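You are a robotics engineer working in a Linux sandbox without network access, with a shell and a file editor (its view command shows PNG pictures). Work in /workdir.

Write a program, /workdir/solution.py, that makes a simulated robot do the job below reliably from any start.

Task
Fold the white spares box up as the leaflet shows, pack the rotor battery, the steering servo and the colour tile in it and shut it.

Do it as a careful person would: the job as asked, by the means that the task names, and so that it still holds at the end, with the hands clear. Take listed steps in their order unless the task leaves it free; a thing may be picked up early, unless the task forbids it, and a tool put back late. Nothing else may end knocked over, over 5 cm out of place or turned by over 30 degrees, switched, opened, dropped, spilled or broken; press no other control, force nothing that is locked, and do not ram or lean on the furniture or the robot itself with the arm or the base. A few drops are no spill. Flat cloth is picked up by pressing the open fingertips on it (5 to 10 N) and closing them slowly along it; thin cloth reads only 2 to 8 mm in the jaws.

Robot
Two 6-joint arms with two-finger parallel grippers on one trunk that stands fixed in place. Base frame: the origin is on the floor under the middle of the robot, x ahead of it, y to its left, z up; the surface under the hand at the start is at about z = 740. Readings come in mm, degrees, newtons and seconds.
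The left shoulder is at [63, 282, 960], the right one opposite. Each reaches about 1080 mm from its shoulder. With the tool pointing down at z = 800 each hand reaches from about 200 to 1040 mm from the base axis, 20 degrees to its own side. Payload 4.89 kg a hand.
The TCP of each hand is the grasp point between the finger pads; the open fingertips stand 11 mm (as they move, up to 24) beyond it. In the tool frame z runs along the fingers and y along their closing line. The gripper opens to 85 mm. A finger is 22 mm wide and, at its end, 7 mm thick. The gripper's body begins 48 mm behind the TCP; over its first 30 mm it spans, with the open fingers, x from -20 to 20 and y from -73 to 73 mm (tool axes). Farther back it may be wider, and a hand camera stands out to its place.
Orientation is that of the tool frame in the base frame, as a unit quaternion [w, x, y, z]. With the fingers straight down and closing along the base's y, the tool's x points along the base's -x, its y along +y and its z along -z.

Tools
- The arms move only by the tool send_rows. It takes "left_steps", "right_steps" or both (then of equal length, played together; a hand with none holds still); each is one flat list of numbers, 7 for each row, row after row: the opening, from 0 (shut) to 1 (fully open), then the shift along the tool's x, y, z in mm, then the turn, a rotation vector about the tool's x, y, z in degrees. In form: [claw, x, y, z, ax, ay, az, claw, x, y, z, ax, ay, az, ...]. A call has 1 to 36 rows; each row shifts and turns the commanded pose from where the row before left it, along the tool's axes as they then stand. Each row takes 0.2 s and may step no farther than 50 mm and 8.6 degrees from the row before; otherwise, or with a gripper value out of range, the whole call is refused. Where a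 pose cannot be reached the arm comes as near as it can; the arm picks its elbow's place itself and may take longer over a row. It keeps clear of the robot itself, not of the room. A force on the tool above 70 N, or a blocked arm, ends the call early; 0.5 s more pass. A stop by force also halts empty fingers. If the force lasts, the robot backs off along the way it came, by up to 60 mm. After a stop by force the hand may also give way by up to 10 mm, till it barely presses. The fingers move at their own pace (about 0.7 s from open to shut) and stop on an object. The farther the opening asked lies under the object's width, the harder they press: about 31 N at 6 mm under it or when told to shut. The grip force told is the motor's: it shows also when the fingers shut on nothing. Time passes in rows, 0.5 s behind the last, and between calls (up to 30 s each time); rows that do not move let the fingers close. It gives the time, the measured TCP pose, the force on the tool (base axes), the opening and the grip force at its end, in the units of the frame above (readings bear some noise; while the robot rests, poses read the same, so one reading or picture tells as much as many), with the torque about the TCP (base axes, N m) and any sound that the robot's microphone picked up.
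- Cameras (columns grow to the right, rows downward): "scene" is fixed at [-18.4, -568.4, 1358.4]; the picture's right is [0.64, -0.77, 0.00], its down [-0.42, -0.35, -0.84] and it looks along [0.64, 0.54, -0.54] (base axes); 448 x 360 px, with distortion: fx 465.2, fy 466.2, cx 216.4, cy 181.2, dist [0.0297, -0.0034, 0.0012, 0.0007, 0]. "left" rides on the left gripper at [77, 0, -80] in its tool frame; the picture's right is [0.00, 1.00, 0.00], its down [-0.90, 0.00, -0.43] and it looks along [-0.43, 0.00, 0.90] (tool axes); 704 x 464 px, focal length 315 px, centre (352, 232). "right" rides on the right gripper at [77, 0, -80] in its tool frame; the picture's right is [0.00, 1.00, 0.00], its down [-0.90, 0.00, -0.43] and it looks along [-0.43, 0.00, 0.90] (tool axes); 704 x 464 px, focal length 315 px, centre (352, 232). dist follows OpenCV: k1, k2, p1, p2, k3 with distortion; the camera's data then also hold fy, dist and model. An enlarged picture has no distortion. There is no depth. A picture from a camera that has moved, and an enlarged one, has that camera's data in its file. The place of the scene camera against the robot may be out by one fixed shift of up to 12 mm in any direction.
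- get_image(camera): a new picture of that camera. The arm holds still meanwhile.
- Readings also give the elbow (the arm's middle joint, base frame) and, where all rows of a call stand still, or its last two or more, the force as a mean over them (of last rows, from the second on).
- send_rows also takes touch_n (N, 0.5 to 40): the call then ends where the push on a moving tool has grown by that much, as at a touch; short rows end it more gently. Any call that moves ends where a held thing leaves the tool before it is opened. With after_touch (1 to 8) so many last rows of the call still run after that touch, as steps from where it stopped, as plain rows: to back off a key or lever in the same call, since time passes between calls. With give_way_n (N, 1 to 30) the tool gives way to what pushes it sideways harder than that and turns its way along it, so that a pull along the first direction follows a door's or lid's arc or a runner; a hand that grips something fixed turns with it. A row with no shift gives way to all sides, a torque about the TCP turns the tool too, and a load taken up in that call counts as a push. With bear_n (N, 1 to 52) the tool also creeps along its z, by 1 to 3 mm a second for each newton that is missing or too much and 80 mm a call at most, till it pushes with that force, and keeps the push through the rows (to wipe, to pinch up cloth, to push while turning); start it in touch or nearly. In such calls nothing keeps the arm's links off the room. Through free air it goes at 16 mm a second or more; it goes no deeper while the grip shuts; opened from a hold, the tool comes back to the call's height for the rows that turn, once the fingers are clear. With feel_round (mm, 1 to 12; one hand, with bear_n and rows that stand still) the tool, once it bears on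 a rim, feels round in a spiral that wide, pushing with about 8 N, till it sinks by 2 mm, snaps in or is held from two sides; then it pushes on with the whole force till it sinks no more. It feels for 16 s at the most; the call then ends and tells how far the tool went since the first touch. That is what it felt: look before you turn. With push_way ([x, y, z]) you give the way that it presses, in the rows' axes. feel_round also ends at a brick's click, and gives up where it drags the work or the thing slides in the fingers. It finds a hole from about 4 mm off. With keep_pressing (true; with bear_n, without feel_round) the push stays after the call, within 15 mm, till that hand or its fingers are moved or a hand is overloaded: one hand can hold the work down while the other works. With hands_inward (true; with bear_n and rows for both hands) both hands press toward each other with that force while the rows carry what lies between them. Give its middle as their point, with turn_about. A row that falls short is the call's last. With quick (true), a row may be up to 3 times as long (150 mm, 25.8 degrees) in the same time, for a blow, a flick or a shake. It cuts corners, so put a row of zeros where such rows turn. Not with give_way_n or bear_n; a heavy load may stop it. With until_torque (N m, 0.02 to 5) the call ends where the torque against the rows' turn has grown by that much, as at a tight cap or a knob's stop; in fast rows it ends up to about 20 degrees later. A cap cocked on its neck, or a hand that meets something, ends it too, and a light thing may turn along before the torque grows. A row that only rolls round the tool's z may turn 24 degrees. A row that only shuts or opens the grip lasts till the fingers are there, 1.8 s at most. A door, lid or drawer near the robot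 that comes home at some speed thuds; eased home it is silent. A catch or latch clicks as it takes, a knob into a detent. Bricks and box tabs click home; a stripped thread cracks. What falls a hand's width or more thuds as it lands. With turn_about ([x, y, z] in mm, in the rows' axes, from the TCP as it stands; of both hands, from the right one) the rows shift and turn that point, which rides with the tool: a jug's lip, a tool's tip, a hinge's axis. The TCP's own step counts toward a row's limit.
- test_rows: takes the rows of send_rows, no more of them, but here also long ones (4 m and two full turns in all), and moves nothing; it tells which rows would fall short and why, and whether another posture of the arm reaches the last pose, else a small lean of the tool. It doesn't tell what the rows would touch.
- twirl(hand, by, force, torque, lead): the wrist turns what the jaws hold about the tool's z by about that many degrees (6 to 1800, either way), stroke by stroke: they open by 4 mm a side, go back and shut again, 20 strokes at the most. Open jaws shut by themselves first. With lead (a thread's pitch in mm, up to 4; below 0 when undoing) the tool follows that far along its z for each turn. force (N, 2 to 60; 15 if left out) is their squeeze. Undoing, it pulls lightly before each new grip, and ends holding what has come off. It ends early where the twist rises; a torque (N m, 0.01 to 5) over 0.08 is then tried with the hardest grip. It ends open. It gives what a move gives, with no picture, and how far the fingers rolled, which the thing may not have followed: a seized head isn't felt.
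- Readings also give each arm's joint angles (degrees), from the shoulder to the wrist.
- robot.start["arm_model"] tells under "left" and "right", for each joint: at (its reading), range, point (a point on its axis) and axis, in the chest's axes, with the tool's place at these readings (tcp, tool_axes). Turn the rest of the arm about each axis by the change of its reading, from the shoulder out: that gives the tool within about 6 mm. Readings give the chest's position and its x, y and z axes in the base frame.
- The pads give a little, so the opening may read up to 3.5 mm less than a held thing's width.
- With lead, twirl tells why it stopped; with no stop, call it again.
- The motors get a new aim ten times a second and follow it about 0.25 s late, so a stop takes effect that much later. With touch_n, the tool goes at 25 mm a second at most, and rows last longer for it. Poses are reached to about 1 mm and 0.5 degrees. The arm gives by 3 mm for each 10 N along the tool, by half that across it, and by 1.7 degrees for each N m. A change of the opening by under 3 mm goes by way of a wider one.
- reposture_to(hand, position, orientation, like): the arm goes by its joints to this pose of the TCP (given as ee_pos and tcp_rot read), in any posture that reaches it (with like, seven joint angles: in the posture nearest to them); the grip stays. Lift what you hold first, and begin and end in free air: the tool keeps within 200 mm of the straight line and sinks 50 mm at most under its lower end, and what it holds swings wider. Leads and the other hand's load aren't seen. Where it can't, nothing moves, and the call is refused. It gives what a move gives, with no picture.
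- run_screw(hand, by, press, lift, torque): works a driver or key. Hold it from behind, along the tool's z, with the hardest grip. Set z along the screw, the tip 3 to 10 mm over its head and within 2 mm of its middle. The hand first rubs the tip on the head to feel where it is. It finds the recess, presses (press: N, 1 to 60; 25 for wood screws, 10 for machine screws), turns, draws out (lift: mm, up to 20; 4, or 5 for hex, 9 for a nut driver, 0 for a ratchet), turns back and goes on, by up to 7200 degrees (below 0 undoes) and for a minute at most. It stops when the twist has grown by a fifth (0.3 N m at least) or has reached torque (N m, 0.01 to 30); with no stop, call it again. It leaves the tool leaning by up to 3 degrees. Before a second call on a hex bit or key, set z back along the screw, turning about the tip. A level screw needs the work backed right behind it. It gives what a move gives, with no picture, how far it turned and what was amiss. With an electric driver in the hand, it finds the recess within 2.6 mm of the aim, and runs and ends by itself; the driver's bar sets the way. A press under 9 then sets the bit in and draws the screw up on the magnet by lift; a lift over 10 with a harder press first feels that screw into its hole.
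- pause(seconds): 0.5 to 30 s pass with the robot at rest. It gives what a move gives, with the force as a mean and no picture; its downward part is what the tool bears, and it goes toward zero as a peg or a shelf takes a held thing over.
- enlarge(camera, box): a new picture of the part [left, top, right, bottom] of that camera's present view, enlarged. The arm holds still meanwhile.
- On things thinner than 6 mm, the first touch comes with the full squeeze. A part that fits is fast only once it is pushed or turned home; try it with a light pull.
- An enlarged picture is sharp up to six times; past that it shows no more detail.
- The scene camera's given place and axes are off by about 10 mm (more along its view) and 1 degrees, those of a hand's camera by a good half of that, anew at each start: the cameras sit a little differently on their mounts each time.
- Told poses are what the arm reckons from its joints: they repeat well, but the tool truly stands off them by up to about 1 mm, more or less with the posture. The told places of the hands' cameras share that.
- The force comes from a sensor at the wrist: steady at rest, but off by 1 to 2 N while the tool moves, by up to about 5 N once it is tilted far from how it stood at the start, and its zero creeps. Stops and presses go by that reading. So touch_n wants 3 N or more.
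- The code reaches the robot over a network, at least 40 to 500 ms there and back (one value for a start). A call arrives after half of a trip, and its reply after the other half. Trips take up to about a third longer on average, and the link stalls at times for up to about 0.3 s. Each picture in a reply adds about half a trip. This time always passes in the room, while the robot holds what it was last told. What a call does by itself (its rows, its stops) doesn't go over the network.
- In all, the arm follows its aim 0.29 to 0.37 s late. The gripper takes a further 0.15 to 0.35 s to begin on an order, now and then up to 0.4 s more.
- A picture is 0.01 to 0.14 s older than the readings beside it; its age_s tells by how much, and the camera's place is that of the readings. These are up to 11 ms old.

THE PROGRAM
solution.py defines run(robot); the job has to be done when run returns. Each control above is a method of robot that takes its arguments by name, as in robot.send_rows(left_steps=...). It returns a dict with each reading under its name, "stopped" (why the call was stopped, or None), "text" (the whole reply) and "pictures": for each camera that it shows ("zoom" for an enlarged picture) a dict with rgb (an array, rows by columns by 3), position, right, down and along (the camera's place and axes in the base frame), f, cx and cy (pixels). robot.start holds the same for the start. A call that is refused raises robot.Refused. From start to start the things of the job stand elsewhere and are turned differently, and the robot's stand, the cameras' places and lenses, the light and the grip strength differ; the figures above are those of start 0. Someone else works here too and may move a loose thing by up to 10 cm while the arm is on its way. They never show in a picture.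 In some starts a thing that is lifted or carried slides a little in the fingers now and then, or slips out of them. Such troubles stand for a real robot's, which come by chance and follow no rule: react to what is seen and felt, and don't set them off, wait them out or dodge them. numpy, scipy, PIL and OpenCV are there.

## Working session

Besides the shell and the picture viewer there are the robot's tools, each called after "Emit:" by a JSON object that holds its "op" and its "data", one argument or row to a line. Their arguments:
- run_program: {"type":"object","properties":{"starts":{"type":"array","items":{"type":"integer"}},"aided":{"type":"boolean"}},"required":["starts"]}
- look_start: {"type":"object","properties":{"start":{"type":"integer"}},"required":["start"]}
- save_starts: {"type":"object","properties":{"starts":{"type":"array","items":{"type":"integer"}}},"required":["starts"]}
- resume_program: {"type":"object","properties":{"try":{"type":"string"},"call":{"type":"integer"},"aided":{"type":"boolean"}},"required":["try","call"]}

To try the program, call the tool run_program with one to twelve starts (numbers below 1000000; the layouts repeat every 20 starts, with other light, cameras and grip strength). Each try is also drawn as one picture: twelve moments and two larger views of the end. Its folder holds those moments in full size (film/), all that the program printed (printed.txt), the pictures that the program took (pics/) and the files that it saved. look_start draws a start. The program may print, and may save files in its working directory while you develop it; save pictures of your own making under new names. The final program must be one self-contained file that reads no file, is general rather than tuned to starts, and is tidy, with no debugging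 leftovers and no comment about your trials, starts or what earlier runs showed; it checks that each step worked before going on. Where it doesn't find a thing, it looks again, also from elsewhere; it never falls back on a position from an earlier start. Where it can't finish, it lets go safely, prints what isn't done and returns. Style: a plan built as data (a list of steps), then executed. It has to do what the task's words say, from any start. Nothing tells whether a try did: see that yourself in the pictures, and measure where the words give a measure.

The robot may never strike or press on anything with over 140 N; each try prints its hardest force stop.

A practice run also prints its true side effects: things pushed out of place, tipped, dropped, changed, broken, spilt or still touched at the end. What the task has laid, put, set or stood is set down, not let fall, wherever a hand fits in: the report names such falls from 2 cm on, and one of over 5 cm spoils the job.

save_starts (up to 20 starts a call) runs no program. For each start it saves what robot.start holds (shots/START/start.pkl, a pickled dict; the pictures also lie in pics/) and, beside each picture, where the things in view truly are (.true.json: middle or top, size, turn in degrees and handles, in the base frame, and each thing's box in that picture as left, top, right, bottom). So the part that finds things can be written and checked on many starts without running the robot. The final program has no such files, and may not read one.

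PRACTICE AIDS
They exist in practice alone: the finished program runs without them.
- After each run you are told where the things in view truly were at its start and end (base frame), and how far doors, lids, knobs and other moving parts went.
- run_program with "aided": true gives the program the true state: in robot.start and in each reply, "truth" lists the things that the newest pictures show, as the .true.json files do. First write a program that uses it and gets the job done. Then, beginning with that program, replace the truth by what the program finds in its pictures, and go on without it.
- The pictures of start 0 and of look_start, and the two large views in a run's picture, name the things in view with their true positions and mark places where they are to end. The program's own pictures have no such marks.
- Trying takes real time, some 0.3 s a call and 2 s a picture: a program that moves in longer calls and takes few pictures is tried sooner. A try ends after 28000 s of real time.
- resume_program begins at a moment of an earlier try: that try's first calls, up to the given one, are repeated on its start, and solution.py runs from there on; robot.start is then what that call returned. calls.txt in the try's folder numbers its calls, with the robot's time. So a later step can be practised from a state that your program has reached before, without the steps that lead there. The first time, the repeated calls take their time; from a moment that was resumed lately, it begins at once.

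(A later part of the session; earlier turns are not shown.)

```bash
cd /workdir; cat src/c_arms.py src/d_job.py
```

```text
# ---------------------------------------------------------------- moving

Pose = namedtuple('Pose', 'place axes claw')
JAW = 85.0
BLADE = 11.0
CAMERA = point(77, 0, -80)
SHOULDERS = {'left': (63, 282), 'right': (63, -282)}


def pointing(yaw=0.0, lean=0.0, toward=V):
    """The tool's axes with the fingers down, turned by yaw, and the hand leaning toward a direction.

    At yaw 0 the jaws close along v and the camera is on the robot's side; at -90 it is toward the front.
    """
    return turn(np.cross(Z, toward), lean) @ turn(Z, yaw) @ np.diag([-1.0, 1.0, -1.0])


def tip_length(claw):
    """How far the fingertips stand beyond the TCP at this opening."""
    return math.sqrt(57.5 ** 2 - (claw * JAW / 2 - 5.6) ** 2) - 33.2


def within_reach(hand, place):
    """Whether the hand can work over this place on the table without stretching the arm out."""
    return math.dist(SHOULDERS[hand], place[:2]) < 740


def angle_between(a, b):
    return math.degrees(Rotation.from_matrix(a.T @ b).magnitude())


class Arms:
    """Turns poses in the base frame into rows, and keeps track of what the hands were last told."""

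    def __init__(self, robot):
        self.robot = robot
        self.readings = dict(robot.start)
        self.aim = {hand: self.measured(hand) for hand in HANDS}

    def call(self, control, **arguments):
        try:
            reply = getattr(self.robot, control)(**arguments)
        except self.robot.Refused as refusal:
            raise Trouble(f'{control} was refused: {refusal}') from refusal
        self.readings.update(reply)
        return reply

    def opening(self, hand):
        return self.readings[hand + '_opening']

    def measured(self, hand):
        w, x, y, z = self.readings[hand + '_tcp_rot']
        return Pose(np.array(self.readings[hand + '_ee_pos'], float), Rotation.from_quat([x, y, z, w]).as_matrix(),
                    float(np.clip(self.opening(hand) / JAW, 0, 1)))

    def take_measured(self, hand):
        self.aim[hand] = self.measured(hand)._replace(claw=self.aim[hand].claw)

    def settle(self, hand):
        """In free air, believes the readings where they differ from what the hand was told."""
        aim, measured = self.aim[hand], self.measured(hand)
        if np.linalg.norm(aim.place - measured.place) > 1.5 or angle_between(aim.axes, measured.axes) > 0.8:
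            self.take_measured(hand)

    def divide(self, legs, mm, degrees):
        """The pose of each moving hand after every row of the legs."""
        now = {hand: self.aim[hand] for hand in HANDS if any(hand in leg for leg in legs)}
        poses = []
        for leg in legs:
            goal = {**now, **leg}
            count = max(1, *(math.ceil(max(np.linalg.norm(goal[h].place - now[h].place) / mm,
                                           angle_between(now[h].axes, goal[h].axes) / degrees) - 1e-6) for h in now))
            for share in np.arange(1, count + 1) / count:
                poses.append({h: Pose(now[h].place + share * (goal[h].place - now[h].place),
                                      now[h].axes @ Rotation.from_rotvec(
                                          share * Rotation.from_matrix(now[h].axes.T @ goal[h].axes).as_rotvec()).as_matrix(),
                                      goal[h].claw) for h in now})
            now = goal
        return poses

    def move(self, legs, mm=30.0, degrees=7.0, may_stop=False, **options):
        """Runs through the legs, each a dict of hand to pose; tells why it stopped early, where it may."""
        poses = self.divide(legs, mm, degrees)
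        for first in range(0, len(poses), 36):
            steps, aim = {hand + '_steps': [] for hand in poses[0]}, dict(self.aim)
            for row in poses[first:first + 36]:
                for hand, pose in row.items():
                    back = aim[hand].axes.T
                    steps[hand + '_steps'] += [float(pose.claw), *(back @ (pose.place - aim[hand].place)).tolist(),
                                               *np.degrees(Rotation.from_matrix(back @ pose.axes).as_rotvec()).tolist()]
                    aim[hand] = pose
            reply = self.call('send_rows', **steps, **options)
            self.aim = aim
            short = 'short' in reply['text']
            if reply['stopped'] or short:
                for hand in HANDS:
                    self.take_measured(hand)
                require(not short, 'a pose was out of reach')
                require(may_stop or 'touch_n' in options, f'the move was stopped: {reply["stopped"]}')
                return reply['stopped']
        return None

    def bear(self, hand, force):
        """Presses straight down with this force and keeps pressing while the other hand works."""
        aim = self.aim[hand]
        self.call('send_rows', **{hand + '_steps': [aim.claw, 0, 0, 0, 0, 0, 0] * 4}, bear_n=force,
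                  keep_pressing=True, push_way=(aim.axes.T @ -Z).tolist())
        self.take_measured(hand)


# ---------------------------------------------------------------- working

Hold = namedtuple('Hold', 'hand spot axes worker lookout')
FLOOR_BY_LEFT = Hold('left', point(0, 30), pointing(-90, 22, V), 'right', point(-90, -130, 300))
FLOOR_BY_RIGHT = Hold('right', point(0, -25), pointing(90, 22, -V), 'left', point(-90, 140, 300))
LID_BY_LEFT = Hold('left', point(0, -148), pointing(-90, 22, V), 'right', point(-90, -270, 300))
TRAY_BY_LEFT = Hold('left', point(0, 10), pointing(-90, 25, V), 'right', point(-90, -140, 340))

OVER_TRAY = point(-90, 60, 330)
PARKED = {'left': point(-40, 330, 270), 'right': point(-40, -400, 270)}
SURVEY = {'left': [(point(-100, -20, 330), 0), (point(0, -130, 330), 90), (point(0, 150, 330), -90), (point(-90, 240, 350), 0)],
          'right': [(point(-100, -70, 330), 0), (point(0, 40, 330), -90), (point(0, -270, 330), 90), (point(-90, -320, 350), 0)]}
SEARCH = [point(x, y, 380) for y in (150, -150, 400, -400) for x in (400, 600)]
# Where the closed fingers go down to the table beside the blank.
LANES = np.array([point(*p) for p in ((0, 186), (158, -25), (-158, -25), (147, -203), (-147, -203), (0, -306))])
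LANE_ROOM = 22.0
GRIP_HEIGHT = 6.0


def spare_gap(spare, place, points):
    """How near the nearest of the world points comes to the spare's footprint."""
    beyond = np.abs(place.local(points)[..., :2]) - (spare.length / 2 + 3, spare.width / 2 + 3)
    return np.linalg.norm(np.maximum(beyond, 0), axis=-1).min()


def dense_outline():
    ends = np.roll(OUTLINE, -1, 0)
    return np.concatenate([np.linspace(a, b, int(np.linalg.norm(b - a) / 12) + 1, endpoint=False)
                           for a, b in zip(OUTLINE, ends)])


class Job:
    """What is known of the things on the table, and the moves that the steps are made of."""

    def __init__(self, robot):
        self.arms = Arms(robot)
        self.box = Frame(500, 40, 0)
        self.edges = set(BLANK)
        self.mounts = {hand: np.zeros(6) for hand in HANDS}
        self.level = {hand: 0.0 for hand in HANDS}
        self.table = None
        self.places = {}
        self.headroom = 110.0
        self.holding = None
        self.carried = None

    # Fingertip moves in the box frame.

    def pose(self, tip, axes, claw=0.0):
        axes = self.box.axes @ axes
        return Pose(self.box.world(tip) - axes[:, 2] * tip_length(claw), axes, claw)

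    def tip(self, hand):
        pose = self.arms.measured(hand)
        return self.box.local(pose.place + pose.axes[:, 2] * tip_length(pose.claw))

    def force(self, hand):
        return np.array(self.arms.readings[hand + '_force']) @ self.box.axes

    def trace(self, hand, tips, axes, claw=0.0, **options):
        return self.arms.move([{hand: self.pose(tip, axes, claw)} for tip in tips], **options)

    def shift(self, hand, by, **options):
        aim = self.arms.aim[hand]
        return self.arms.move([{hand: aim._replace(place=aim.place + self.box.axes @ by)}], **options)

    def grip(self, hand, claw):
        self.arms.move([{hand: self.arms.aim[hand]._replace(claw=claw)}], may_stop=True)

    def wait(self, seconds):
        self.arms.call('pause', seconds=seconds)

    def rise(self, hand):
        if self.holding and self.holding.hand == hand:
            self.holding = None
        for _ in range(3):
            missing = self.headroom - self.tip(hand)[2]
            if missing < 15 or not self.shift(hand, Z * missing, may_stop=True):
                return self.arms.settle(hand)
        raise Trouble('the hand is caught')

    def fly(self, hand, goal):
        """Brings the hand to a pose over the top of everything."""
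        self.rise(hand)
        now = self.arms.aim[hand]
        above = goal._replace(place=at_height(goal.place, max(goal.place[2], TABLE_Z + self.headroom + 24)))
        legs = [above, goal] if above.place[2] > goal.place[2] else [goal]
        yaws = [math.degrees(math.atan2(-pose.axes[1, 0], -pose.axes[0, 0])) for pose in (now, goal)]
        if abs(yaws[0] - yaws[1]) > 150:
            legs.insert(0, Pose((now.place + above.place) / 2, pointing(np.mean(yaws)), goal.claw))
        self.arms.move([{hand: leg} for leg in legs], mm=40, degrees=8.4)

    def travel(self, hand, tip, axes, claw=0.0):
        self.fly(hand, self.pose(tip, axes, claw))

    def park(self, hand):
        self.travel(hand, PARKED[hand], pointing(), 1.0)

    def touch_down(self, hand, expected, slack=5.0):
        """Lowers the hand till it touches at about the expected height; gives that height, or None if it met nothing."""
        approach = expected + slack - self.tip(hand)[2]
        if approach < -1:
            require(not self.shift(hand, Z * approach, mm=5, touch_n=6), 'something is in the way of the hand')
        if self.shift(hand, Z * (expected - 4.5 - self.tip(hand)[2]), mm=1.5, touch_n=3):
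            return self.tip(hand)[2]
        return None

    # Looking.

    def snap(self, hand):
        return View(self.arms.call('get_image', camera=hand)['pictures'][hand], self.mounts[hand])

    def look(self, hand, camera, yaw=0.0):
        axes = self.box.axes @ pointing(yaw)
        self.fly(hand, Pose(self.box.world(camera) - axes @ CAMERA, axes, 1.0))
        return self.snap(hand)

    def spot_box(self, view):
        """Notes the box's pose if the view shows it; gives how far that is from where it was thought to be."""
        near, _ = match_box(view, self.box, self.edges, 6, 2)
        wide, elsewhere = match_box(view, self.box, self.edges, 135, 40)
        found = fit_box([view], elsewhere if wide > 1.4 * near else self.box, self.edges)
        if not found:
            return None
        moved, self.box = found.gap(self.box), found
        return moved

    def relocate(self, hand, camera):
        """Measures the box's pose anew, wherever it has got to; gives the view."""
        for aside in (0 * U, 40 * Z + 30 * U, 80 * Z - 20 * U, 100 * Z):
            view = self.look(hand, camera + aside)
            moved = self.spot_box(view)
            if moved is not None and moved < 25:
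                return view
        raise Trouble('the box was not to be seen')

    def spot_spare(self, spare, view, around=None, span=450, bottom=0.0):
        """Notes and gives the spare's place if the view shows it."""
        for mark in spare.marks:
            place = find_mark(view, mark, around or self.box, span, bottom)
            if place and (mark is spare.marks[0] or self.clear_of_others(spare, place)):
                self.places[spare] = place
                return place
        return None

    def clear_of_others(self, spare, place):
        off_leaflet = self.table is None or self.table.read(self.table.clear, place.origin) > 10
        on_table = self.table is None or self.table.read(self.table.inside, place.origin) > 0
        return off_leaflet and on_table and all(spare_gap(other, there, place.origin) > 5
                                                for other, there in self.places.items() if other != spare)

    def hand_for(self, place):
        return 'left' if self.box.local(place.origin)[1] > -90 else 'right'

    def make_way(self, hand):
        """Moves the other hand aside, unless it is holding the box."""
        other = HANDS[hand == 'left']
        if not self.holding and np.linalg.norm(self.tip(other) - PARKED[other]) > 60:
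            self.park(other)

    def keep_off(self, hand, camera):
        """Moves this hand to its own side if the other is to look from a place near it."""
        side = 1 if hand == 'left' else -1
        if side * (self.tip(hand)[1] - camera[1]) < 230:
            self.travel(hand, point(0, camera[1] + 240 * side, 200), pointing(), 0.6)

    def find_spare(self, spare):
        """Looks at the spare from straight above, searching the table if it has gone; gives its place."""
        lookouts = [BASE.world(camera) for camera in SEARCH]
        known = self.places.get(spare)
        for _ in range(len(lookouts) + 4):
            require(known or lookouts, f'the {spare.name} was not to be seen')
            over = known or Frame(*lookouts[0][:2], 0)
            hand = self.hand_for(over)
            self.make_way(hand)
            camera = at_height(self.box.local(over.origin), self.headroom + 120) if known else self.box.local(lookouts.pop(0))
            view = self.look(hand, camera - 15 * U)
            place = self.spot_spare(spare, view, over, 300)
            if place and known and np.linalg.norm(place.origin - known.origin) < 35:
                return place
            known = place
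        raise Trouble(f'the {spare.name} does not lie still')

    # Holding the card down.

    def pin(self, hold):
        self.travel(hold.hand, at_height(hold.spot, 62), hold.axes, 0.6)
        require(self.touch_down(hold.hand, CARD + 4, 6) is not None, 'the holding hand met no card')
        self.arms.bear(hold.hand, 34)
        self.holding = hold

    def hold(self, hold, lane=None):
        """Pins the card with one hand and has the other look at it; clears a lane for that hand's fingers."""
        if self.holding is not hold:
            if self.holding:
                self.rise(self.holding.hand)
            self.keep_off(hold.hand, hold.lookout)
            self.relocate(hold.worker, hold.lookout)
            self.pin(hold)
        view = self.look(hold.worker, hold.lookout)
        self.spot_box(view)
        require(np.linalg.norm((self.tip(hold.hand) - hold.spot)[:2]) < 14, 'the box has moved from under the hand')
        if lane is not None:
            for spare in SPARES:
                self.spot_spare(spare, view)
                if spare_gap(spare, self.places[spare], self.box.world(lane)) < LANE_ROOM:
                    self.rise(hold.hand)
                    self.set_aside(spare, [self.box])
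                    return self.hold(hold, lane)
        return view

    # Folding with the closed fingers as a blade.

    def feel_edge(self, hand, panel, axes, push):
        """Pushes on the panel's edge at table level; gives the panel as felt and the blade's distance from its hinge.

        The distance is None where the edge gives way because it is off the table already.
        """
        foot = at_height(panel.hinge, 0)
        start = foot + panel.out * (panel.length + BLADE + 5)
        self.travel(hand, start + 28 * Z, axes)
        level = self.touch_down(hand, self.level[hand])
        if level is None:
            level = self.level[hand] + 1.0
            self.trace(hand, [start + level * Z], axes)
        else:
            require(level < 2.2, 'the fingers came down on something beside the card')
            self.level[hand] = level
        radius = panel.length - 2.5
        for _ in range(7):
            self.trace(hand, [foot + panel.out * (radius + BLADE) + (level - 0.4) * Z], axes, mm=2.5)
            force = self.force(hand) @ panel.out
            if force > push - 2:
                offset = (self.tip(hand) - foot) @ panel.out - BLADE - panel.length + 0.06 * force
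                return panel._replace(hinge=panel.hinge + offset * panel.out + level * Z), radius - offset
            radius -= np.clip((push - force) / 4.5, 0.5, 2.5)
        return panel._replace(hinge=panel.hinge + level * Z), None

    def prise_up(self, hand, panel, axes):
        """Lifts a flat panel's edge by friction, so that it stays a little off the table; gives the panel as felt."""
        panel, radius = self.feel_edge(hand, panel, axes, 16)
        if radius is not None:
            self.trace(hand, [panel.hinge + radius * panel.along(a) + (BLADE + 1.5 * sind(a)) * panel.out - 1.9 * Z
                              for a in np.linspace(0, 34 if panel.length > 40 else 38, 14)[1:]], axes)
        return panel

    def swing_over(self, hand, panel, axes, angle, seconds):
        """Gets under a raised panel, swings it to the angle and keeps it there to set the crease."""
        level = panel.hinge[2] - 1.5
        outside = at_height(panel.hinge, level) + panel.out * (panel.length + BLADE + 5)
        self.trace(hand, [self.tip(hand) + 16 * panel.out, outside + 5 * Z, outside + 0.5 * Z], axes, mm=8)

        def blade(a, radius):
            return panel.face(a, radius) + BLADE * panel.out

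        rising = [blade(a, panel.length - np.interp(a, [45, 75], [2, 0])) - np.interp(a, [6, 50, 90], [5, 6, 9]) * Z
                  for a in np.linspace(6, 90, 15)]
        rising = [at_height(p, max(p[2], level + 0.5)) for p in rising]
        radius = panel.length - 9
        over = [blade(a, radius) for a in np.linspace(90, angle, int((angle - 90) / 7) + 2)[1:]]
        self.trace(hand, rising + over, axes)
        self.wait(seconds)
        away = blade(70, radius) + 5 * panel.out
        self.trace(hand, over[::-1] + [blade(85, radius), away, at_height(away, self.headroom)], axes)

    def panel_angle(self, view, panel, low=-60, high=130):
        return edge_angle(view, self.box, panel.cut_edge, np.arange(low, high + 0.5))

    # Handling the spares.

    def grasp_yaw(self, spare, place):
        """The hand's yaw, in the box frame, that leaves most room for fingers, links and camera."""
        period = 90 if spare.length == spare.width else 180

        def cost(yaw):
            hand = Frame(place.x, place.y, self.box.yaw + yaw)
            body = hand.world([point(-95, 0), point(55, 0), point(0, 73), point(0, -73)])
            fingers = hand.world([point(a, b * (spare.width / 2 + 22)) for a in (-11, 0, 11) for b in (-1, 1)])
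            room = min([20] + [spare_gap(other, there, fingers) for other, there in self.places.items() if other != spare])
            return abs(yaw) / 90 - min(self.table.read(self.table.clear, body).min(), 25) / 5 - room / 5

        yaws = wrap(place.yaw - self.box.yaw, period) + period * np.arange(-2, 3)
        return min(yaws[np.abs(yaws) < 140], key=cost)

    def pick_up(self, spare):
        place = self.find_spare(spare)
        hand, axes = self.hand_for(place), pointing(self.grasp_yaw(spare, place))
        spot = self.box.local(place.origin)
        packed = self.in_box(place)
        grasp = self.pose(at_height(spot, GRIP_HEIGHT + CARD * packed), axes, spare.width / JAW)
        grasp = grasp._replace(claw=(spare.width + (18 if packed else 28)) / JAW)
        self.fly(hand, grasp._replace(place=grasp.place + 55 * Z))
        again = self.spot_spare(spare, self.snap(hand), place, 250)
        require(again is None or np.linalg.norm(again.origin - place.origin) < 12, f'the {spare.name} has been moved')
        require(not self.arms.move([{hand: grasp}], mm=5, touch_n=6), f'the fingers did not get round the {spare.name}')
        self.grip(hand, 0.0)
        if self.arms.opening(hand) < 12:
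            self.grip(hand, grasp.claw)
            raise Trouble(f'the fingers missed the {spare.name}')
        self.carried = (hand, spare)

    def in_box(self, place):
        u, v, _ = self.box.local(place.origin)
        return abs(u) < 96 and abs(v) < 70

    def carry(self, route, yaw):
        """Takes the held spare along the route, its underside at each point in turn, turning to the yaw on the way."""
        hand, spare = self.carried
        width = self.arms.opening(hand)
        start = self.arms.aim[hand]
        now = wrap(math.degrees(math.atan2(-start.axes[1, 0], -start.axes[0, 0])) - self.box.yaw)
        yaws = [now, (now + yaw) / 2] + [yaw] * len(route)
        route = [at_height(self.tip(hand), route[0][2]), (at_height(self.tip(hand), route[0][2]) + route[0]) / 2, *route]
        legs = [{hand: self.pose(p + GRIP_HEIGHT * Z, pointing(y), width / JAW)._replace(claw=0.0)} for p, y in zip(route, yaws)]
        stopped = self.arms.move(legs, mm=25, may_stop=True)
        self.check_carried()
        require(not stopped, f'the move with the {spare.name} was stopped: {stopped}')

    def check_carried(self):
        hand, spare = self.carried
        if self.arms.opening(hand) < 12:
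            self.carried = None
            self.places[spare] = Frame(*self.arms.measured(hand).place[:2], 0)
            raise Trouble(f'the {spare.name} slipped out of the fingers')

    def set_down(self, floor):
        """Lowers the held spare till it rests, and lets go."""
        hand, spare = self.carried
        try:
            height = self.touch_down(hand, floor + GRIP_HEIGHT - 2, 14)
        finally:
            self.check_carried()
        require(height is not None, f'the {spare.name} met nothing to rest on')
        self.grip(hand, min(1.0, (self.arms.opening(hand) + 11) / JAW))
        self.carried = None
        self.places[spare] = Frame(*self.arms.measured(hand).place[:2], self.places[spare].yaw)
        self.rise(hand)

    def set_aside(self, spare, boxes):
        """Moves a spare to the nearest free place that is well clear of the blank in each of these poses."""
        if not self.carried:
            self.pick_up(spare)
        here = self.places[spare]
        spots = BASE.world(grid(np.arange(280, 850, 10.0), np.arange(-550, 550, 10.0), 0)).reshape(-1, 3)
        room = [self.table.read(self.table.inside, spots) - 60, self.table.read(self.table.clear, spots) - 105]
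        room += [np.linalg.norm(np.maximum(np.abs(box.local(spots)[:, :2] - (0, -59)) - (142, 231), 0), axis=1) - 80
                 for box in boxes]
        room += [np.linalg.norm(spots - there.origin, axis=1) - 110 for other, there in self.places.items() if other != spare]
        cost = np.linalg.norm(spots - here.origin, axis=1) + 10 * np.maximum(-np.array(room), 0).sum(0)
        self.carry([at_height(self.box.local(spots[cost.argmin()]), 30)], wrap(here.yaw - self.box.yaw, 180))
        self.set_down(0.0)
        self.find_spare(spare)

    def recover(self):
        """Gets both hands off the work after a step went wrong; a held spare stays in the hand."""
        for hand in sorted(HANDS, key=lambda h: bool(self.holding) and self.holding.hand == h):
            self.rise(hand)

    def withdraw(self):
        """Puts down what is held and takes both hands away."""
        self.recover()
        if self.carried:
            self.set_aside(self.carried[1], [self.box])
        for hand in HANDS:
            self.park(hand)
```

```bash
cd /workdir; cat src/e_steps.py src/z_dbg.py build.py
```

```text
# ---------------------------------------------------------------- the steps

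def search_blank(job):
    """A rough pose of the blank, from the scene camera or else from the hands' cameras."""
    def views():
        yield View(job.arms.call('get_image', camera='scene')['pictures']['scene'])
        for camera in SEARCH[:4]:
            hand = 'left' if camera[1] > 0 else 'right'
            job.make_way(hand)
            yield job.look(hand, job.box.local(BASE.world(camera)))

    for view in views():
        score, guess = match_box(view, Frame(550, 0, 0), BLANK, 320, 50, cell=4.0, aside=9.0)
        if score > 0.4:
            return guess
    raise Trouble('the blank was not to be seen')


def survey(job):
    """Finds the blank, the spares and the free table, and calibrates the hands' cameras on the blank."""
    job.box = search_blank(job)
    views = []
    for hand in HANDS:
        job.mounts[hand][:] = 0
        job.make_way(hand)
        for camera, yaw in SURVEY[hand]:
            views.append(job.look(hand, camera, yaw))
            if len(views) == 1:
                job.box = match_box(views[0], job.box, BLANK, 130, 20)[1]
    found = fit_box(views, job.box, BLANK, list(job.mounts.values()))
    require(found, 'the pictures of the blank do not agree')
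    job.box = found
    for spare in SPARES:
        sightings = [(np.linalg.norm(view.camera()[0] - place.origin), place) for view in views
                     for place in [find_mark(view, spare.marks[0], job.box, 600)] if place]
        if sightings:
            job.places[spare] = min(sightings, key=lambda sighting: sighting[0])[1]
    job.table = TableMap(views, job.box, job.places.values())
    for spare in SPARES:
        if spare not in job.places:
            job.table = TableMap(views, job.box, [*job.places.values(), job.find_spare(spare)])


def best_place(job):
    """Where the blank lies best: square, on the table and clear of the leaflet; and the spares in the way there."""
    outline, table, here = dense_outline(), job.table, job.box
    middle = here.world((0, -60, 0))

    def fixed_cost(box):
        points = box.world(outline)
        return (4 * max(0, 46 - table.read(table.clear, points).min()) + max(0, 12 - table.read(table.inside, points).min())
                + 2 * max(0, abs(box.yaw) - 6) + 0.2 * max(0, 450 - box.x) + 0.1 * max(0, abs(box.y - 45) - 50)
                + (box is not here) * (20 + 0.1 * box.gap(here)))

    options = [here] + [Frame(middle[0] + dx, middle[1] + dy, yaw).moved(0, 60)
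                        for yaw in {*np.arange(-12, 13, 4.0), here.yaw} for dx in np.arange(-90, 91, 6)
                        for dy in np.arange(-90, 91, 15)]
    best = (math.inf, here, [])
    for cost, box in sorted(((fixed_cost(box), box) for box in options), key=lambda option: option[0]):
        if cost >= best[0]:
            break
        swept = np.array([here.toward(box, share).world(outline) for share in np.linspace(0.15, 1, 7)])
        if table.read(table.clear, swept).min() < min(table.read(table.clear, here.world(outline)).min(), 12):
            continue
        hit = [spare for spare, place in job.places.items()
               if spare_gap(spare, place, box.world(LANES)) < LANE_ROOM + 5
               or box is not here and spare_gap(spare, place, swept) < min(8, spare_gap(spare, place, here.world(outline)))]
        if cost + 30 * len(hit) < best[0]:
            best = (cost + 30 * len(hit), box, hit)
    return best[1:]


def slide_blank(job, goal):
    """Presses on the blank with both hands and draws it toward the goal; it lags behind, as the fingers slip on it."""
    start, axes = job.box, pointing()
    spots = {'left': point(0, 110), 'right': point(0, -205)}
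    job.arms.move([{hand: job.pose(at_height(spot, 200), axes, 0.3) for hand, spot in spots.items()}], mm=40)
    for hand, spot in spots.items():
        job.travel(hand, at_height(spot, 28), axes, 0.3)
        height = job.touch_down(hand, CARD)
        require(height is not None and height > 1, 'the hand met no card')
        spots[hand] = at_height(spot, height - 3.5)
    legs = []
    for share in np.linspace(0, 1.25, 6):
        job.box = start.toward(goal, share)
        legs.append({hand: job.pose(spot, axes, 0.3) for hand, spot in spots.items()})
    job.arms.move(legs, mm=8, degrees=1.5)
    job.arms.move([{hand: job.pose(at_height(spot, job.headroom), axes, 0.3) for hand, spot in spots.items()}])
    job.box = start.toward(goal, 0.8)


def make_room(job):
    """Slides the blank and moves the spares till the fingers have room all round it."""
    for _ in range(6):
        goal, in_the_way = best_place(job)
        for spare in in_the_way:
            job.set_aside(spare, [job.box, goal])
        if goal is job.box:
            return
        slide_blank(job, goal)
        job.make_way('right')
        job.relocate('right', FLOOR_BY_LEFT.lookout + 40 * V + 50 * Z)
    require(job.table.read(job.table.clear, job.box.world(LANES)).min() > 15, 'there is no room for the fingers')


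def fold_panel(job, hold, panel, yaw, angle, seconds, least, edges):
    """Folds a panel up from the table and past square, so far that it springs back to no less than the least angle."""
    hand, axes = hold.worker, pointing(yaw)
    job.hold(hold, at_height(panel.hinge, 0) + panel.out * (panel.length + 16))
    felt = job.prise_up(hand, panel, axes)
    job.swing_over(hand, felt, axes, angle, seconds)
    stands = job.panel_angle(job.look(hand, hold.lookout * (0, 1, 1) + (panel.hinge[0] - 15) * U), panel, 25)
    require(stands is not None and stands >= least, f'it stands at {stands} degrees')
    job.edges -= edges


def fold_ear(job, hold, ear):
    """Sweeps an ear from outside round past square, across the end of the floor."""
    hand, axes = hold.worker, pointing(0, 12, ear.out)
    job.hold(hold)

    def blade(angle):
        normal = ear.outside(angle)
        return ear.face(angle, 42) + normal * (BLADE * abs(normal @ axes[:, 0]) + 7.5 * abs(normal @ axes[:, 1]))

    job.travel(hand, blade(-70) + 40 * Z, axes)
    job.trace(hand, [blade(-70)] + [blade(a) for a in np.linspace(-60, 145, 18)], axes)
    job.wait(3)
    job.trace(hand, [blade(a) for a in np.linspace(145, 72, 9)] + [at_height(blade(72), job.headroom)], axes)
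    stands = job.panel_angle(job.hold(hold), ear)
    require(stands is not None and 65 <= stands <= 105, f'it stands at {stands} degrees')


def raise_front(job):
    """Lifts the front wall and the inner wall by the free edge, till they stay off the table."""
    hand, axes, along = 'left', pointing(-90), FRONT_WALL.along
    job.hold(FLOOR_BY_RIGHT, LANES[0])
    felt, radius = job.feel_edge(hand, FRONT_WALL._replace(length=97.0), axes, 14)
    level = felt.hinge[2] - 1.5

    def blade(wall, fold, reach):
        return felt.hinge + 50.5 * along(wall) + reach * along(wall + fold) + 1.5 * along(wall + fold - 90) + BLADE * V

    if radius is not None:
        job.trace(hand, [blade(np.interp(a, [0, 10, 25], [0, 4, 7]), a, radius - 50.5) - 0.4 * Z
                         for a in np.linspace(0, 56, 13)[1:]], axes)
    outside = at_height(felt.hinge, level) + (felt.length + BLADE + 5) * V
    job.trace(hand, [job.tip(hand) + 26 * V, outside + 8 * Z, outside + 0.5 * Z], axes, mm=10)
    under = [blade(wall, fold, 46.5) - 11 * Z
             for wall, fold in ((0, 15), (3, 25), (7, 33), (13, 37), (20, 39), (28, 40), (36, 40), (43, 40), (50, 40))]
    over = [blade(wall, 40, reach) for wall, reach in ((60, 33), (70, 30), (80, 28), (88, 27))]
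    job.trace(hand, [at_height(p, max(p[2], level + 0.5)) for p in under] + over, axes)
    job.wait(2)
    job.trace(hand, over[-2::-1] + [point(0, 150, 85), point(0, 175, 90)], axes)
    view = job.look(hand, FLOOR_BY_RIGHT.lookout)
    require(table_shows(view, job.box, (-70, 30), (156, 170)), 'the front wall has not come up')
    job.edges -= {'flat front'}


def roll_front(job):
    """Rolls the inner wall over the ears between the open jaws and presses its tabs into their slots."""
    hand, along = 'left', FRONT_WALL.along
    if not job.holding:
        job.make_way('right')
        job.relocate('right', FLOOR_BY_LEFT.lookout)
        job.pin(FLOOR_BY_RIGHT)

    def jaws(contact, heading, opening, lean):
        """The jaws with the inner finger on the inner wall's face, which points along heading."""
        thickness = np.interp(heading + lean, [172, 188], [6, 0])
        tip = contact + thickness * along(heading) + (thickness + opening / 2) * along(-lean)
        return {hand: job.pose(tip, pointing(0, lean, V), opening / JAW)}

    def drawing(wall, fold):
        heading = wall + fold
        return jaws(FRONT_WALL.hinge + FRONT_WALL.length * along(wall) + 6.8 * along(heading - 10)
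                    + 31 * along(heading) + 1.5 * along(heading - 90), heading, 52, 17)

    def pivoting(wall, heading):
        """The inner wall turns over the top of the ears while the outer pad backs the front wall."""
        contact = point(0, 67, 45.3) + 24 * along(heading) + 3 * along(heading - 90)
        return jaws(contact, heading, (FRONT_WALL.face(wall, 0) - contact) @ FRONT_WALL.outside(wall), 90 - wall)

    job.travel(hand, point(0, 195, 90), pointing(0, 17, V), 52 / JAW)
    job.arms.move([drawing(20, 25), drawing(35, 35)])
    job.arms.move([drawing(*way) for way in ((45, 42), (55, 50), (61, 58), (66, 67), (69, 78), (71, 92))], mm=6, may_stop=True)
    for way in ((73, 183), (75, 200), (77, 215), (80, 230), (84, 245), (88, 258), (90, 270)):
        job.arms.move([pivoting(*way)], mm=6, may_stop=True)
    axes = pointing()
    for wall in (point(0, 68.3, 21), point(0, 68.3, 10)):
        job.trace(hand, [wall], axes, job.arms.aim[hand].claw, mm=4, may_stop=True)
        job.grip(hand, 0.0)
        if job.arms.opening(hand) < 12:
            break
        job.grip(hand, 0.3)
    for depth in (4, 8, 12):
        job.trace(hand, [wall - depth * Z], axes, mm=1, may_stop=True)
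    job.trace(hand, [wall], axes, 0.6, may_stop=True)
    job.travel(hand, at_height(wall, WALL_HEIGHT + 12), axes)
    require(job.touch_down(hand, WALL_HEIGHT) is not None, 'the front wall does not stand')
    job.shift(hand, -14 * Z, mm=1, touch_n=28)
    height = job.tip(hand)[2]
    view = job.look(hand, FLOOR_BY_RIGHT.lookout)
    require(height < WALL_HEIGHT + 1.5 and table_shows(view, job.box, (-70, 30), (82, 115)), 'the tabs are not in their slots')
    job.edges |= {'front rim', 'side rims'}


def flap_edge(wall, lid):
    """The folded flap's cut edge with the back wall and the lid at these angles."""
    hinge, along, inward = lid_panel(wall, lid)
    return hinge + 133 * along + 37.8 * (cosd(100) * along + sind(100) * inward) + np.outer(np.linspace(-65, 10, 40), U)


def back_wall_angle(job, view):
    return edge_angle(view, job.box, lambda wall: flap_edge(wall, 8), np.arange(-10, 80, 0.5))


def open_lid_angle(job):
    """The lid's angle to the sprung-back wall, or None if the lid does not stand open."""
    job.make_way('left')
    view = job.relocate('left', OVER_TRAY)
    return edge_angle(view, job.box, lambda lid: flap_edge(45, lid), np.arange(-15, 65, 0.5))


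def lift_by_flap(job, hand):
    """Takes the standing flap between the jaws and lifts the lid and the back wall by it, as one straight piece."""
    def grasp(wall, flap, claw, depth=15):
        tip = BACK_WALL.hinge + 180.2 * BACK_WALL.along(wall) + depth * BACK_WALL.along(wall + flap)
        return {hand: job.pose(tip, pointing(0, wall + flap - 90, V), claw)}

    job.fly(hand, grasp(0, 100, 0.35, 55)[hand])
    require(not job.arms.move([grasp(0, 100, 0.35)], mm=5, touch_n=5), 'the jaws did not get round the flap')
    job.arms.move([grasp(0, 100, 0.0)])
    job.arms.move([grasp(wall, 100 - wall / 8, 0.0) for wall in np.linspace(0, 45, 16)[1:]])
    job.wait(2)
    job.arms.move([grasp(wall, 139 - wall, 0.0) for wall in np.linspace(45, 15, 9)[1:]])
    job.arms.move([grasp(15, 124, 0.5)], may_stop=True)
    job.arms.move([grasp(15, 110, 0.5, 70)], may_stop=True)


def raise_back(job):
    """Brings the back wall up square and lets it spring back half way."""
    hand, hold, lean = 'right', TRAY_BY_LEFT, 35
    stands = back_wall_angle(job, job.hold(hold, point(0, -275)))
    if stands is None or stands < 5:
        lift_by_flap(job, hand)
    job.headroom = 200.0
    axes, shaft = pointing(90, lean, -V), point(0, -sind(lean), cosd(lean))
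    corner = BLADE * np.cross(U, shaft)

    def under(angle):
        overlap = np.interp(angle, [6, 25, 55, 90], [12, 20, 24, 50])
        if angle < 90 - lean:
            return BACK_WALL.hinge + 181.7 * BACK_WALL.along(angle) - overlap * shaft + corner
        return BACK_WALL.face(angle, 181.7 - overlap) + corner

    rising = [under(a) for a in np.linspace(10, 90, 21)]
    over = [lid_face(a) + corner for a in (8, 16, 22)]
    job.travel(hand, rising[0] + 30 * shaft - 15 * V, axes)
    job.trace(hand, [rising[0] - 15 * V] + rising + over, axes)
    job.wait(5)
    job.trace(hand, over[::-1] + rising[:7:-1] + [rising[8] - 40 * V], axes)
    stands = back_wall_angle(job, job.hold(hold))
    require(stands is not None and stands > 38, f'the back wall stands at {stands} degrees')


def lid_face(lid):
    """The point near the lid's end, on its outside, with the back wall upright."""
    hinge, along, inward = lid_panel(90, lid)
    return hinge + 112 * along - CARD / 2 * inward


def pack(job, spare):
    if job.holding:
        job.park(job.holding.hand)
    if not job.carried:
        job.make_way('left')
        job.relocate('left', OVER_TRAY)
        job.pick_up(spare)
    hand = job.carried[0]
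    height = WALL_HEIGHT + 12
    route = [at_height(spare.spot, height)]
    if job.tip(hand)[1] < -90:
        route = [at_height(job.tip(hand), 180), at_height(spare.spot, 180), *route]
    job.carry(route, spare.yaw)
    job.set_down(CARD)
    place = job.find_spare(spare)
    off = job.box.local(place.origin)[:2] - spare.spot
    askew = wrap(place.yaw - job.box.yaw - spare.yaw, 90)
    require(abs(off[0]) < 7 and abs(off[1]) < 20 and abs(askew) < 12, f'the {spare.name} lies off its place')


def tuck_wings(job, lid):
    """Squeezes the wings in between both hands and brings the lid down by them till they are inside the box."""
    sides = dict(zip(HANDS, (FAR, NEAR) if within_reach('left', job.box.world((150, -150, 0))) else (NEAR, FAR)))

    def squeeze(wall, lid, wing, clear=0.0, higher=0.0):
        leg = {}
        for hand, side in sides.items():
            corner = raised_wing(side, wall, lid).face(wing, 22) + clear * side * U + higher * Z
            leg[hand] = job.pose(corner + BLADE * point(side * cosd(9), 0, -sind(9)), pointing(0, 9, side * U))
        return leg

    job.park('left')
    for hand in sorted(HANDS, key=sides.get, reverse=True):
        job.fly(hand, squeeze(45, lid, 50, 25, 90)[hand])
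    job.arms.move([squeeze(45, lid, 50, 25)])
    job.arms.move([squeeze(45, lid, wing) for wing in (50, 60, 70, 80, 88, 96)], mm=5)
    way = ((52, 9), (58, 10), (66, 12), (74, 14), (82, 17), (88, 21), (90, 28), (90, 36), (90, 44), (90, 50), (90, 55),
           (90, 60), (90, 64), (90, 68), (90, 71))
    job.arms.move([squeeze(wall, max(lid, further), 96) for wall, further in way], mm=10)
    job.arms.move([squeeze(90, 71, 96, 20, 5)], mm=4)
    job.arms.move([squeeze(90, 71, 96, 25, 80)])
    for hand in sorted(HANDS, key=sides.get):
        job.park(hand)


def shut_lid(job):
    hand, axes = 'right', pointing(90)
    lid = open_lid_angle(job)
    if lid is not None:
        tuck_wings(job, lid)
        require(open_lid_angle(job) is None, 'the lid has sprung open again')
    job.make_way(hand)
    job.travel(hand, lid_face(60) - BLADE * V + 20 * Z, axes)
    job.trace(hand, [lid_face(a) - BLADE * V for a in (60, 68, 76, 84, 89, 93)], axes, mm=3, touch_n=25)
    job.wait(1)
    job.rise(hand)
    job.wait(5)
    view = job.look(hand, point(-170, 0, 300))
    require(table_shows(view, job.box, (-60, 60), (-125, -100)), 'the back wall is not up')
    require(table_shows(view, job.box, (101, 104), (20, 55), 52), 'the lid or its far wing stands proud')
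    require(job.panel_angle(view, SIDES[NEAR], 70, 110) is not None, 'the near wing is outside')


Step = namedtuple('Step', 'name action arguments')
PLAN = [
    Step('find the blank and the spares', survey, ()),
    Step('make room round the blank', make_room, ()),
    Step('fold the far side up', fold_panel, (FLOOR_BY_LEFT, SIDES[FAR], 0, 172, 5, 84, set())),
    Step('fold the near side up', fold_panel, (FLOOR_BY_LEFT, SIDES[NEAR], 0, 172, 5, 84, {'flat sides'})),
    Step('fold the near back ear in', fold_ear, (FLOOR_BY_LEFT, EARS[NEAR, BACK])),
    Step('fold the far back ear in', fold_ear, (FLOOR_BY_LEFT, EARS[FAR, BACK])),
    Step('fold the far front ear in', fold_ear, (FLOOR_BY_RIGHT, EARS[FAR, FRONT])),
    Step('fold the near front ear in', fold_ear, (FLOOR_BY_RIGHT, EARS[NEAR, FRONT])),
    Step('raise the front wall', raise_front, ()),
    Step('roll the inner wall into its slots', roll_front, ()),
    Step('fold the far wing up', fold_panel, (LID_BY_LEFT, WINGS[FAR], 0, 98, 0.5, 35, set())),
    Step('fold the near wing up', fold_panel, (LID_BY_LEFT, WINGS[NEAR], 0, 98, 0.5, 35, {'flat wings'})),
    Step('fold the flap up', fold_panel, (LID_BY_LEFT, FLAP, 90, 172, 5, 90, {'flat flap'})),
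    Step('raise the back wall', raise_back, ()),
    Step('pack the rotor battery', pack, (BATTERY,)),
    Step('pack the steering servo', pack, (SERVO,)),
    Step('pack the colour tile', pack, (TILE,)),
    Step('shut the lid with its wings and flap inside', shut_lid, ()),
]
ATTEMPTS = 3


def attempt(job, step):
    for number in range(ATTEMPTS):
        try:
            if number:
                job.recover()
            step.action(job, *step.arguments)
            return True
        except Trouble as trouble:
            print(f'{step.name}: {trouble}')
    return False


def run(robot):
    job = Job(robot)
    left = list(PLAN)
    while left and attempt(job, left[0]):
        print(f'done: {left.pop(0).name}')
    attempt(job, Step('take the hands away', Job.withdraw, ()))
    if left:
        print('not done: ' + '; '.join(step.name for step in left))


# ======== development hooks ========
import pickle, traceback, os
np.set_printoptions(precision=1, suppress=True, linewidth=200)
DBG = dict(truth={}, seen={}, job=None, verbose=False)
_NM={'right side':'RS','left side':'LS','right front ear':'RF','left front ear':'LF','right back ear':'RB','left back ear':'LB','front wall':'FW','wall top':'WT','inner wall':'IW','back wall':'BW','lid':'LID','lid flap':'FL','right lid wing':'RW','left lid wing':'LW'}
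def _changes():
    out=[]
    for k,v in _NM.items():
        t=DBG['truth'].get(k)
        if t and abs(t['now']-DBG['seen'].get(k,0))>1.5: DBG['seen'][k]=t['now']; out.append(f"{v}={t['now']:.0f}")
    return ' '.join(out)
def _boxerr(job):
    t=DBG['truth'].get('box')
    return '' if not t else f"box{job.box.x:.1f},{job.box.y:.1f},{job.box.yaw:.1f} err{np.r_[job.box.local(t['centre'])[:2],wrap(t['yaw']+180-job.box.yaw)]}"
_call=Arms.call
def _call2(self,control,**a):
    r=_call(self,control,**a); DBG['n']=DBG.get('n',0)+1
    for t in r.get('truth') or []: DBG['truth'][t['name'].replace('white spares box','').strip() or 'box']=t
    job=DBG['job']
    heard=[l for l in r['text'].split('\n') if 'heard' in l or 'short' in l]
    hs=[h for h in HANDS if h+'_steps' in a]
    stop=(r.get('stopped') or '')
    if job and (hs or control=='pause'):
        print(f"  #{DBG['n']} t={r['clock']:.0f}",_changes(),*[f"|{h[0]} {job.tip(h)} F{job.force(h)} o{self.opening(h):.0f}" for h in hs or HANDS],stop[:90],*heard)
    return r
Arms.call=_call2
_div=Arms.divide
def _div2(self,*a):
    poses=_div(self,*a); job=DBG['job']
    if job: DBG.setdefault('poses',[]).extend((DBG.get('i'),h,job.box.local(p.place),job.box.axes.T@p.axes) for row in poses for h,p in row.items())
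    return poses
Arms.divide=_div2
_rel=Job.spot_box
def _rel2(self,view):
    v=_rel(self,view); print('  look','NONE' if v is None else f'{v:.1f}',_boxerr(self),_changes()); return v
Job.spot_box=_rel2
_ea=edge_angle
def edge_angle(*a):
    r=_ea(*a); print('  angle',r); return r
_sp=Job.spot_spare
def _sp2(self,spare,*a,**k):
    p=_sp(self,spare,*a,**k); t=DBG['truth'].get(spare.name)
    if p: print('  spare',spare.name,self.box.local(p.origin)[:2],f'{p.yaw:.0f}','' if not t else f"err {p.local(t['centre'])[:2]} {wrap(t['yaw']-p.yaw,90):.0f}")
    return p
Job.spot_spare=_sp2
_bp=best_place
def best_place(job):
    g,hit=_bp(job); print('  plan',_boxerr(job),'->',f'{g.x:.0f},{g.y:.0f},{g.yaw:.0f}',[s.name for s in hit],{s.name:job.box.local(p.origin)[:2] for s,p in job.places.items()},job.mounts); return g,hit
def _save(job,i):
    st={k:v for k,v in job.__dict__.items() if k!='arms'}
    def pl(f): return (f.x,f.y,f.yaw)
    holds=[FLOOR_BY_LEFT,FLOOR_BY_RIGHT,LID_BY_LEFT,TRAY_BY_LEFT]
    d=dict(i=i,n=DBG.get('n',0),box=pl(job.box),edges=job.edges,mounts=job.mounts,level=job.level,headroom=job.headroom,
           places={s.name:pl(p) for s,p in job.places.items()},holding=[k for k,h in enumerate(holds) if h is job.holding],
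           aim={h:tuple(p) for h,p in job.arms.aim.items()},table=None if job.table is None else (job.table.inside.astype(np.float16),job.table.clear.astype(np.float16)))
    pickle.dump(d,open(f'state{i}.pkl','wb'))
def _load(job,d):
    holds=[FLOOR_BY_LEFT,FLOOR_BY_RIGHT,LID_BY_LEFT,TRAY_BY_LEFT]
    job.box=Frame(*d['box']); job.edges=set(d['edges']); job.mounts=d['mounts']; job.level=d['level']; job.headroom=d['headroom']
    job.places={s:Frame(*d['places'][s.name]) for s in SPARES if s.name in d['places']}
    job.holding=holds[d['holding'][0]] if d['holding'] else None
    job.arms.aim={h:Pose(*p) for h,p in d['aim'].items()}
    job.table=TableMap.__new__(TableMap); job.table.inside,job.table.clear=[t.astype(np.float32) for t in d['table']]; DBG['n']=d['n']
    return d['i']
RESUME=None; STOP=99; TRIES=3
#CONFIG
def run(robot):
    global ATTEMPTS
    ATTEMPTS=TRIES
    job=DBG['job']=Job(robot); i=0; log=[]
    for t in robot.start.get('truth') or []: DBG['truth'][t['name'].replace('white spares box','').strip() or 'box']=t
    if RESUME:
        import base64,zlib
        i=_load(job,pickle.loads(zlib.decompress(base64.b64decode(RESUME))))
    while i<min(len(PLAN),STOP):
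        _save(job,i); DBG['i']=i; print(f"== {i} {PLAN[i].name} (after call {DBG.get('n',0)})")
        try: ok=attempt(job,PLAN[i])
        except Exception: traceback.print_exc(); print(traceback.format_exc()); ok=False
        if not ok: break
        i+=1
    if i==len(PLAN): attempt(job, Step('take the hands away', Job.withdraw, ()))
    print('END at step',i,{v:round(DBG['truth'][k]['now']) for k,v in _NM.items() if k in DBG['truth']})
    pickle.dump(DBG.get('poses'),open('poses.pkl','wb'))
    open('log.txt','w').write('\n'.join(_LOG))
    _print('\n'.join(l for l in _LOG if not l.startswith(('  ','=='))))
_LOG=[]; _print=print
def print(*a): _LOG.append(' '.join(str(x) for x in a))
"""build.py final | dev [stop=N] [tries=N] [resume=runs/X/stateN.pkl] [extra=file.py]"""
import sys,base64,zlib
parts=['a_base','b_vision','c_arms','d_job','e_steps']
s=''.join(open(f'/workdir/src/{p}.py').read() for p in parts)
if sys.argv[1]=='dev':
    o=dict(a.split('=') for a in sys.argv[2:]); cfg=f"STOP={o.get('stop',99)}; TRIES={o.get('tries',3)}\n"
    if 'resume' in o:
        import pickle; raw=open(o['resume'],'rb').read(); print('resume after call',pickle.loads(raw)['n'])
        cfg+='RESUME=%r\n'%base64.b64encode(zlib.compress(raw,9))
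    if 'extra' in o: cfg+=open(o['extra']).read()+'\n'
    s+=open('/workdir/src/z_dbg.py').read().replace('#CONFIG\n',cfg)
open('/workdir/solution.py','w').write(s); compile(s,'s','exec')
```

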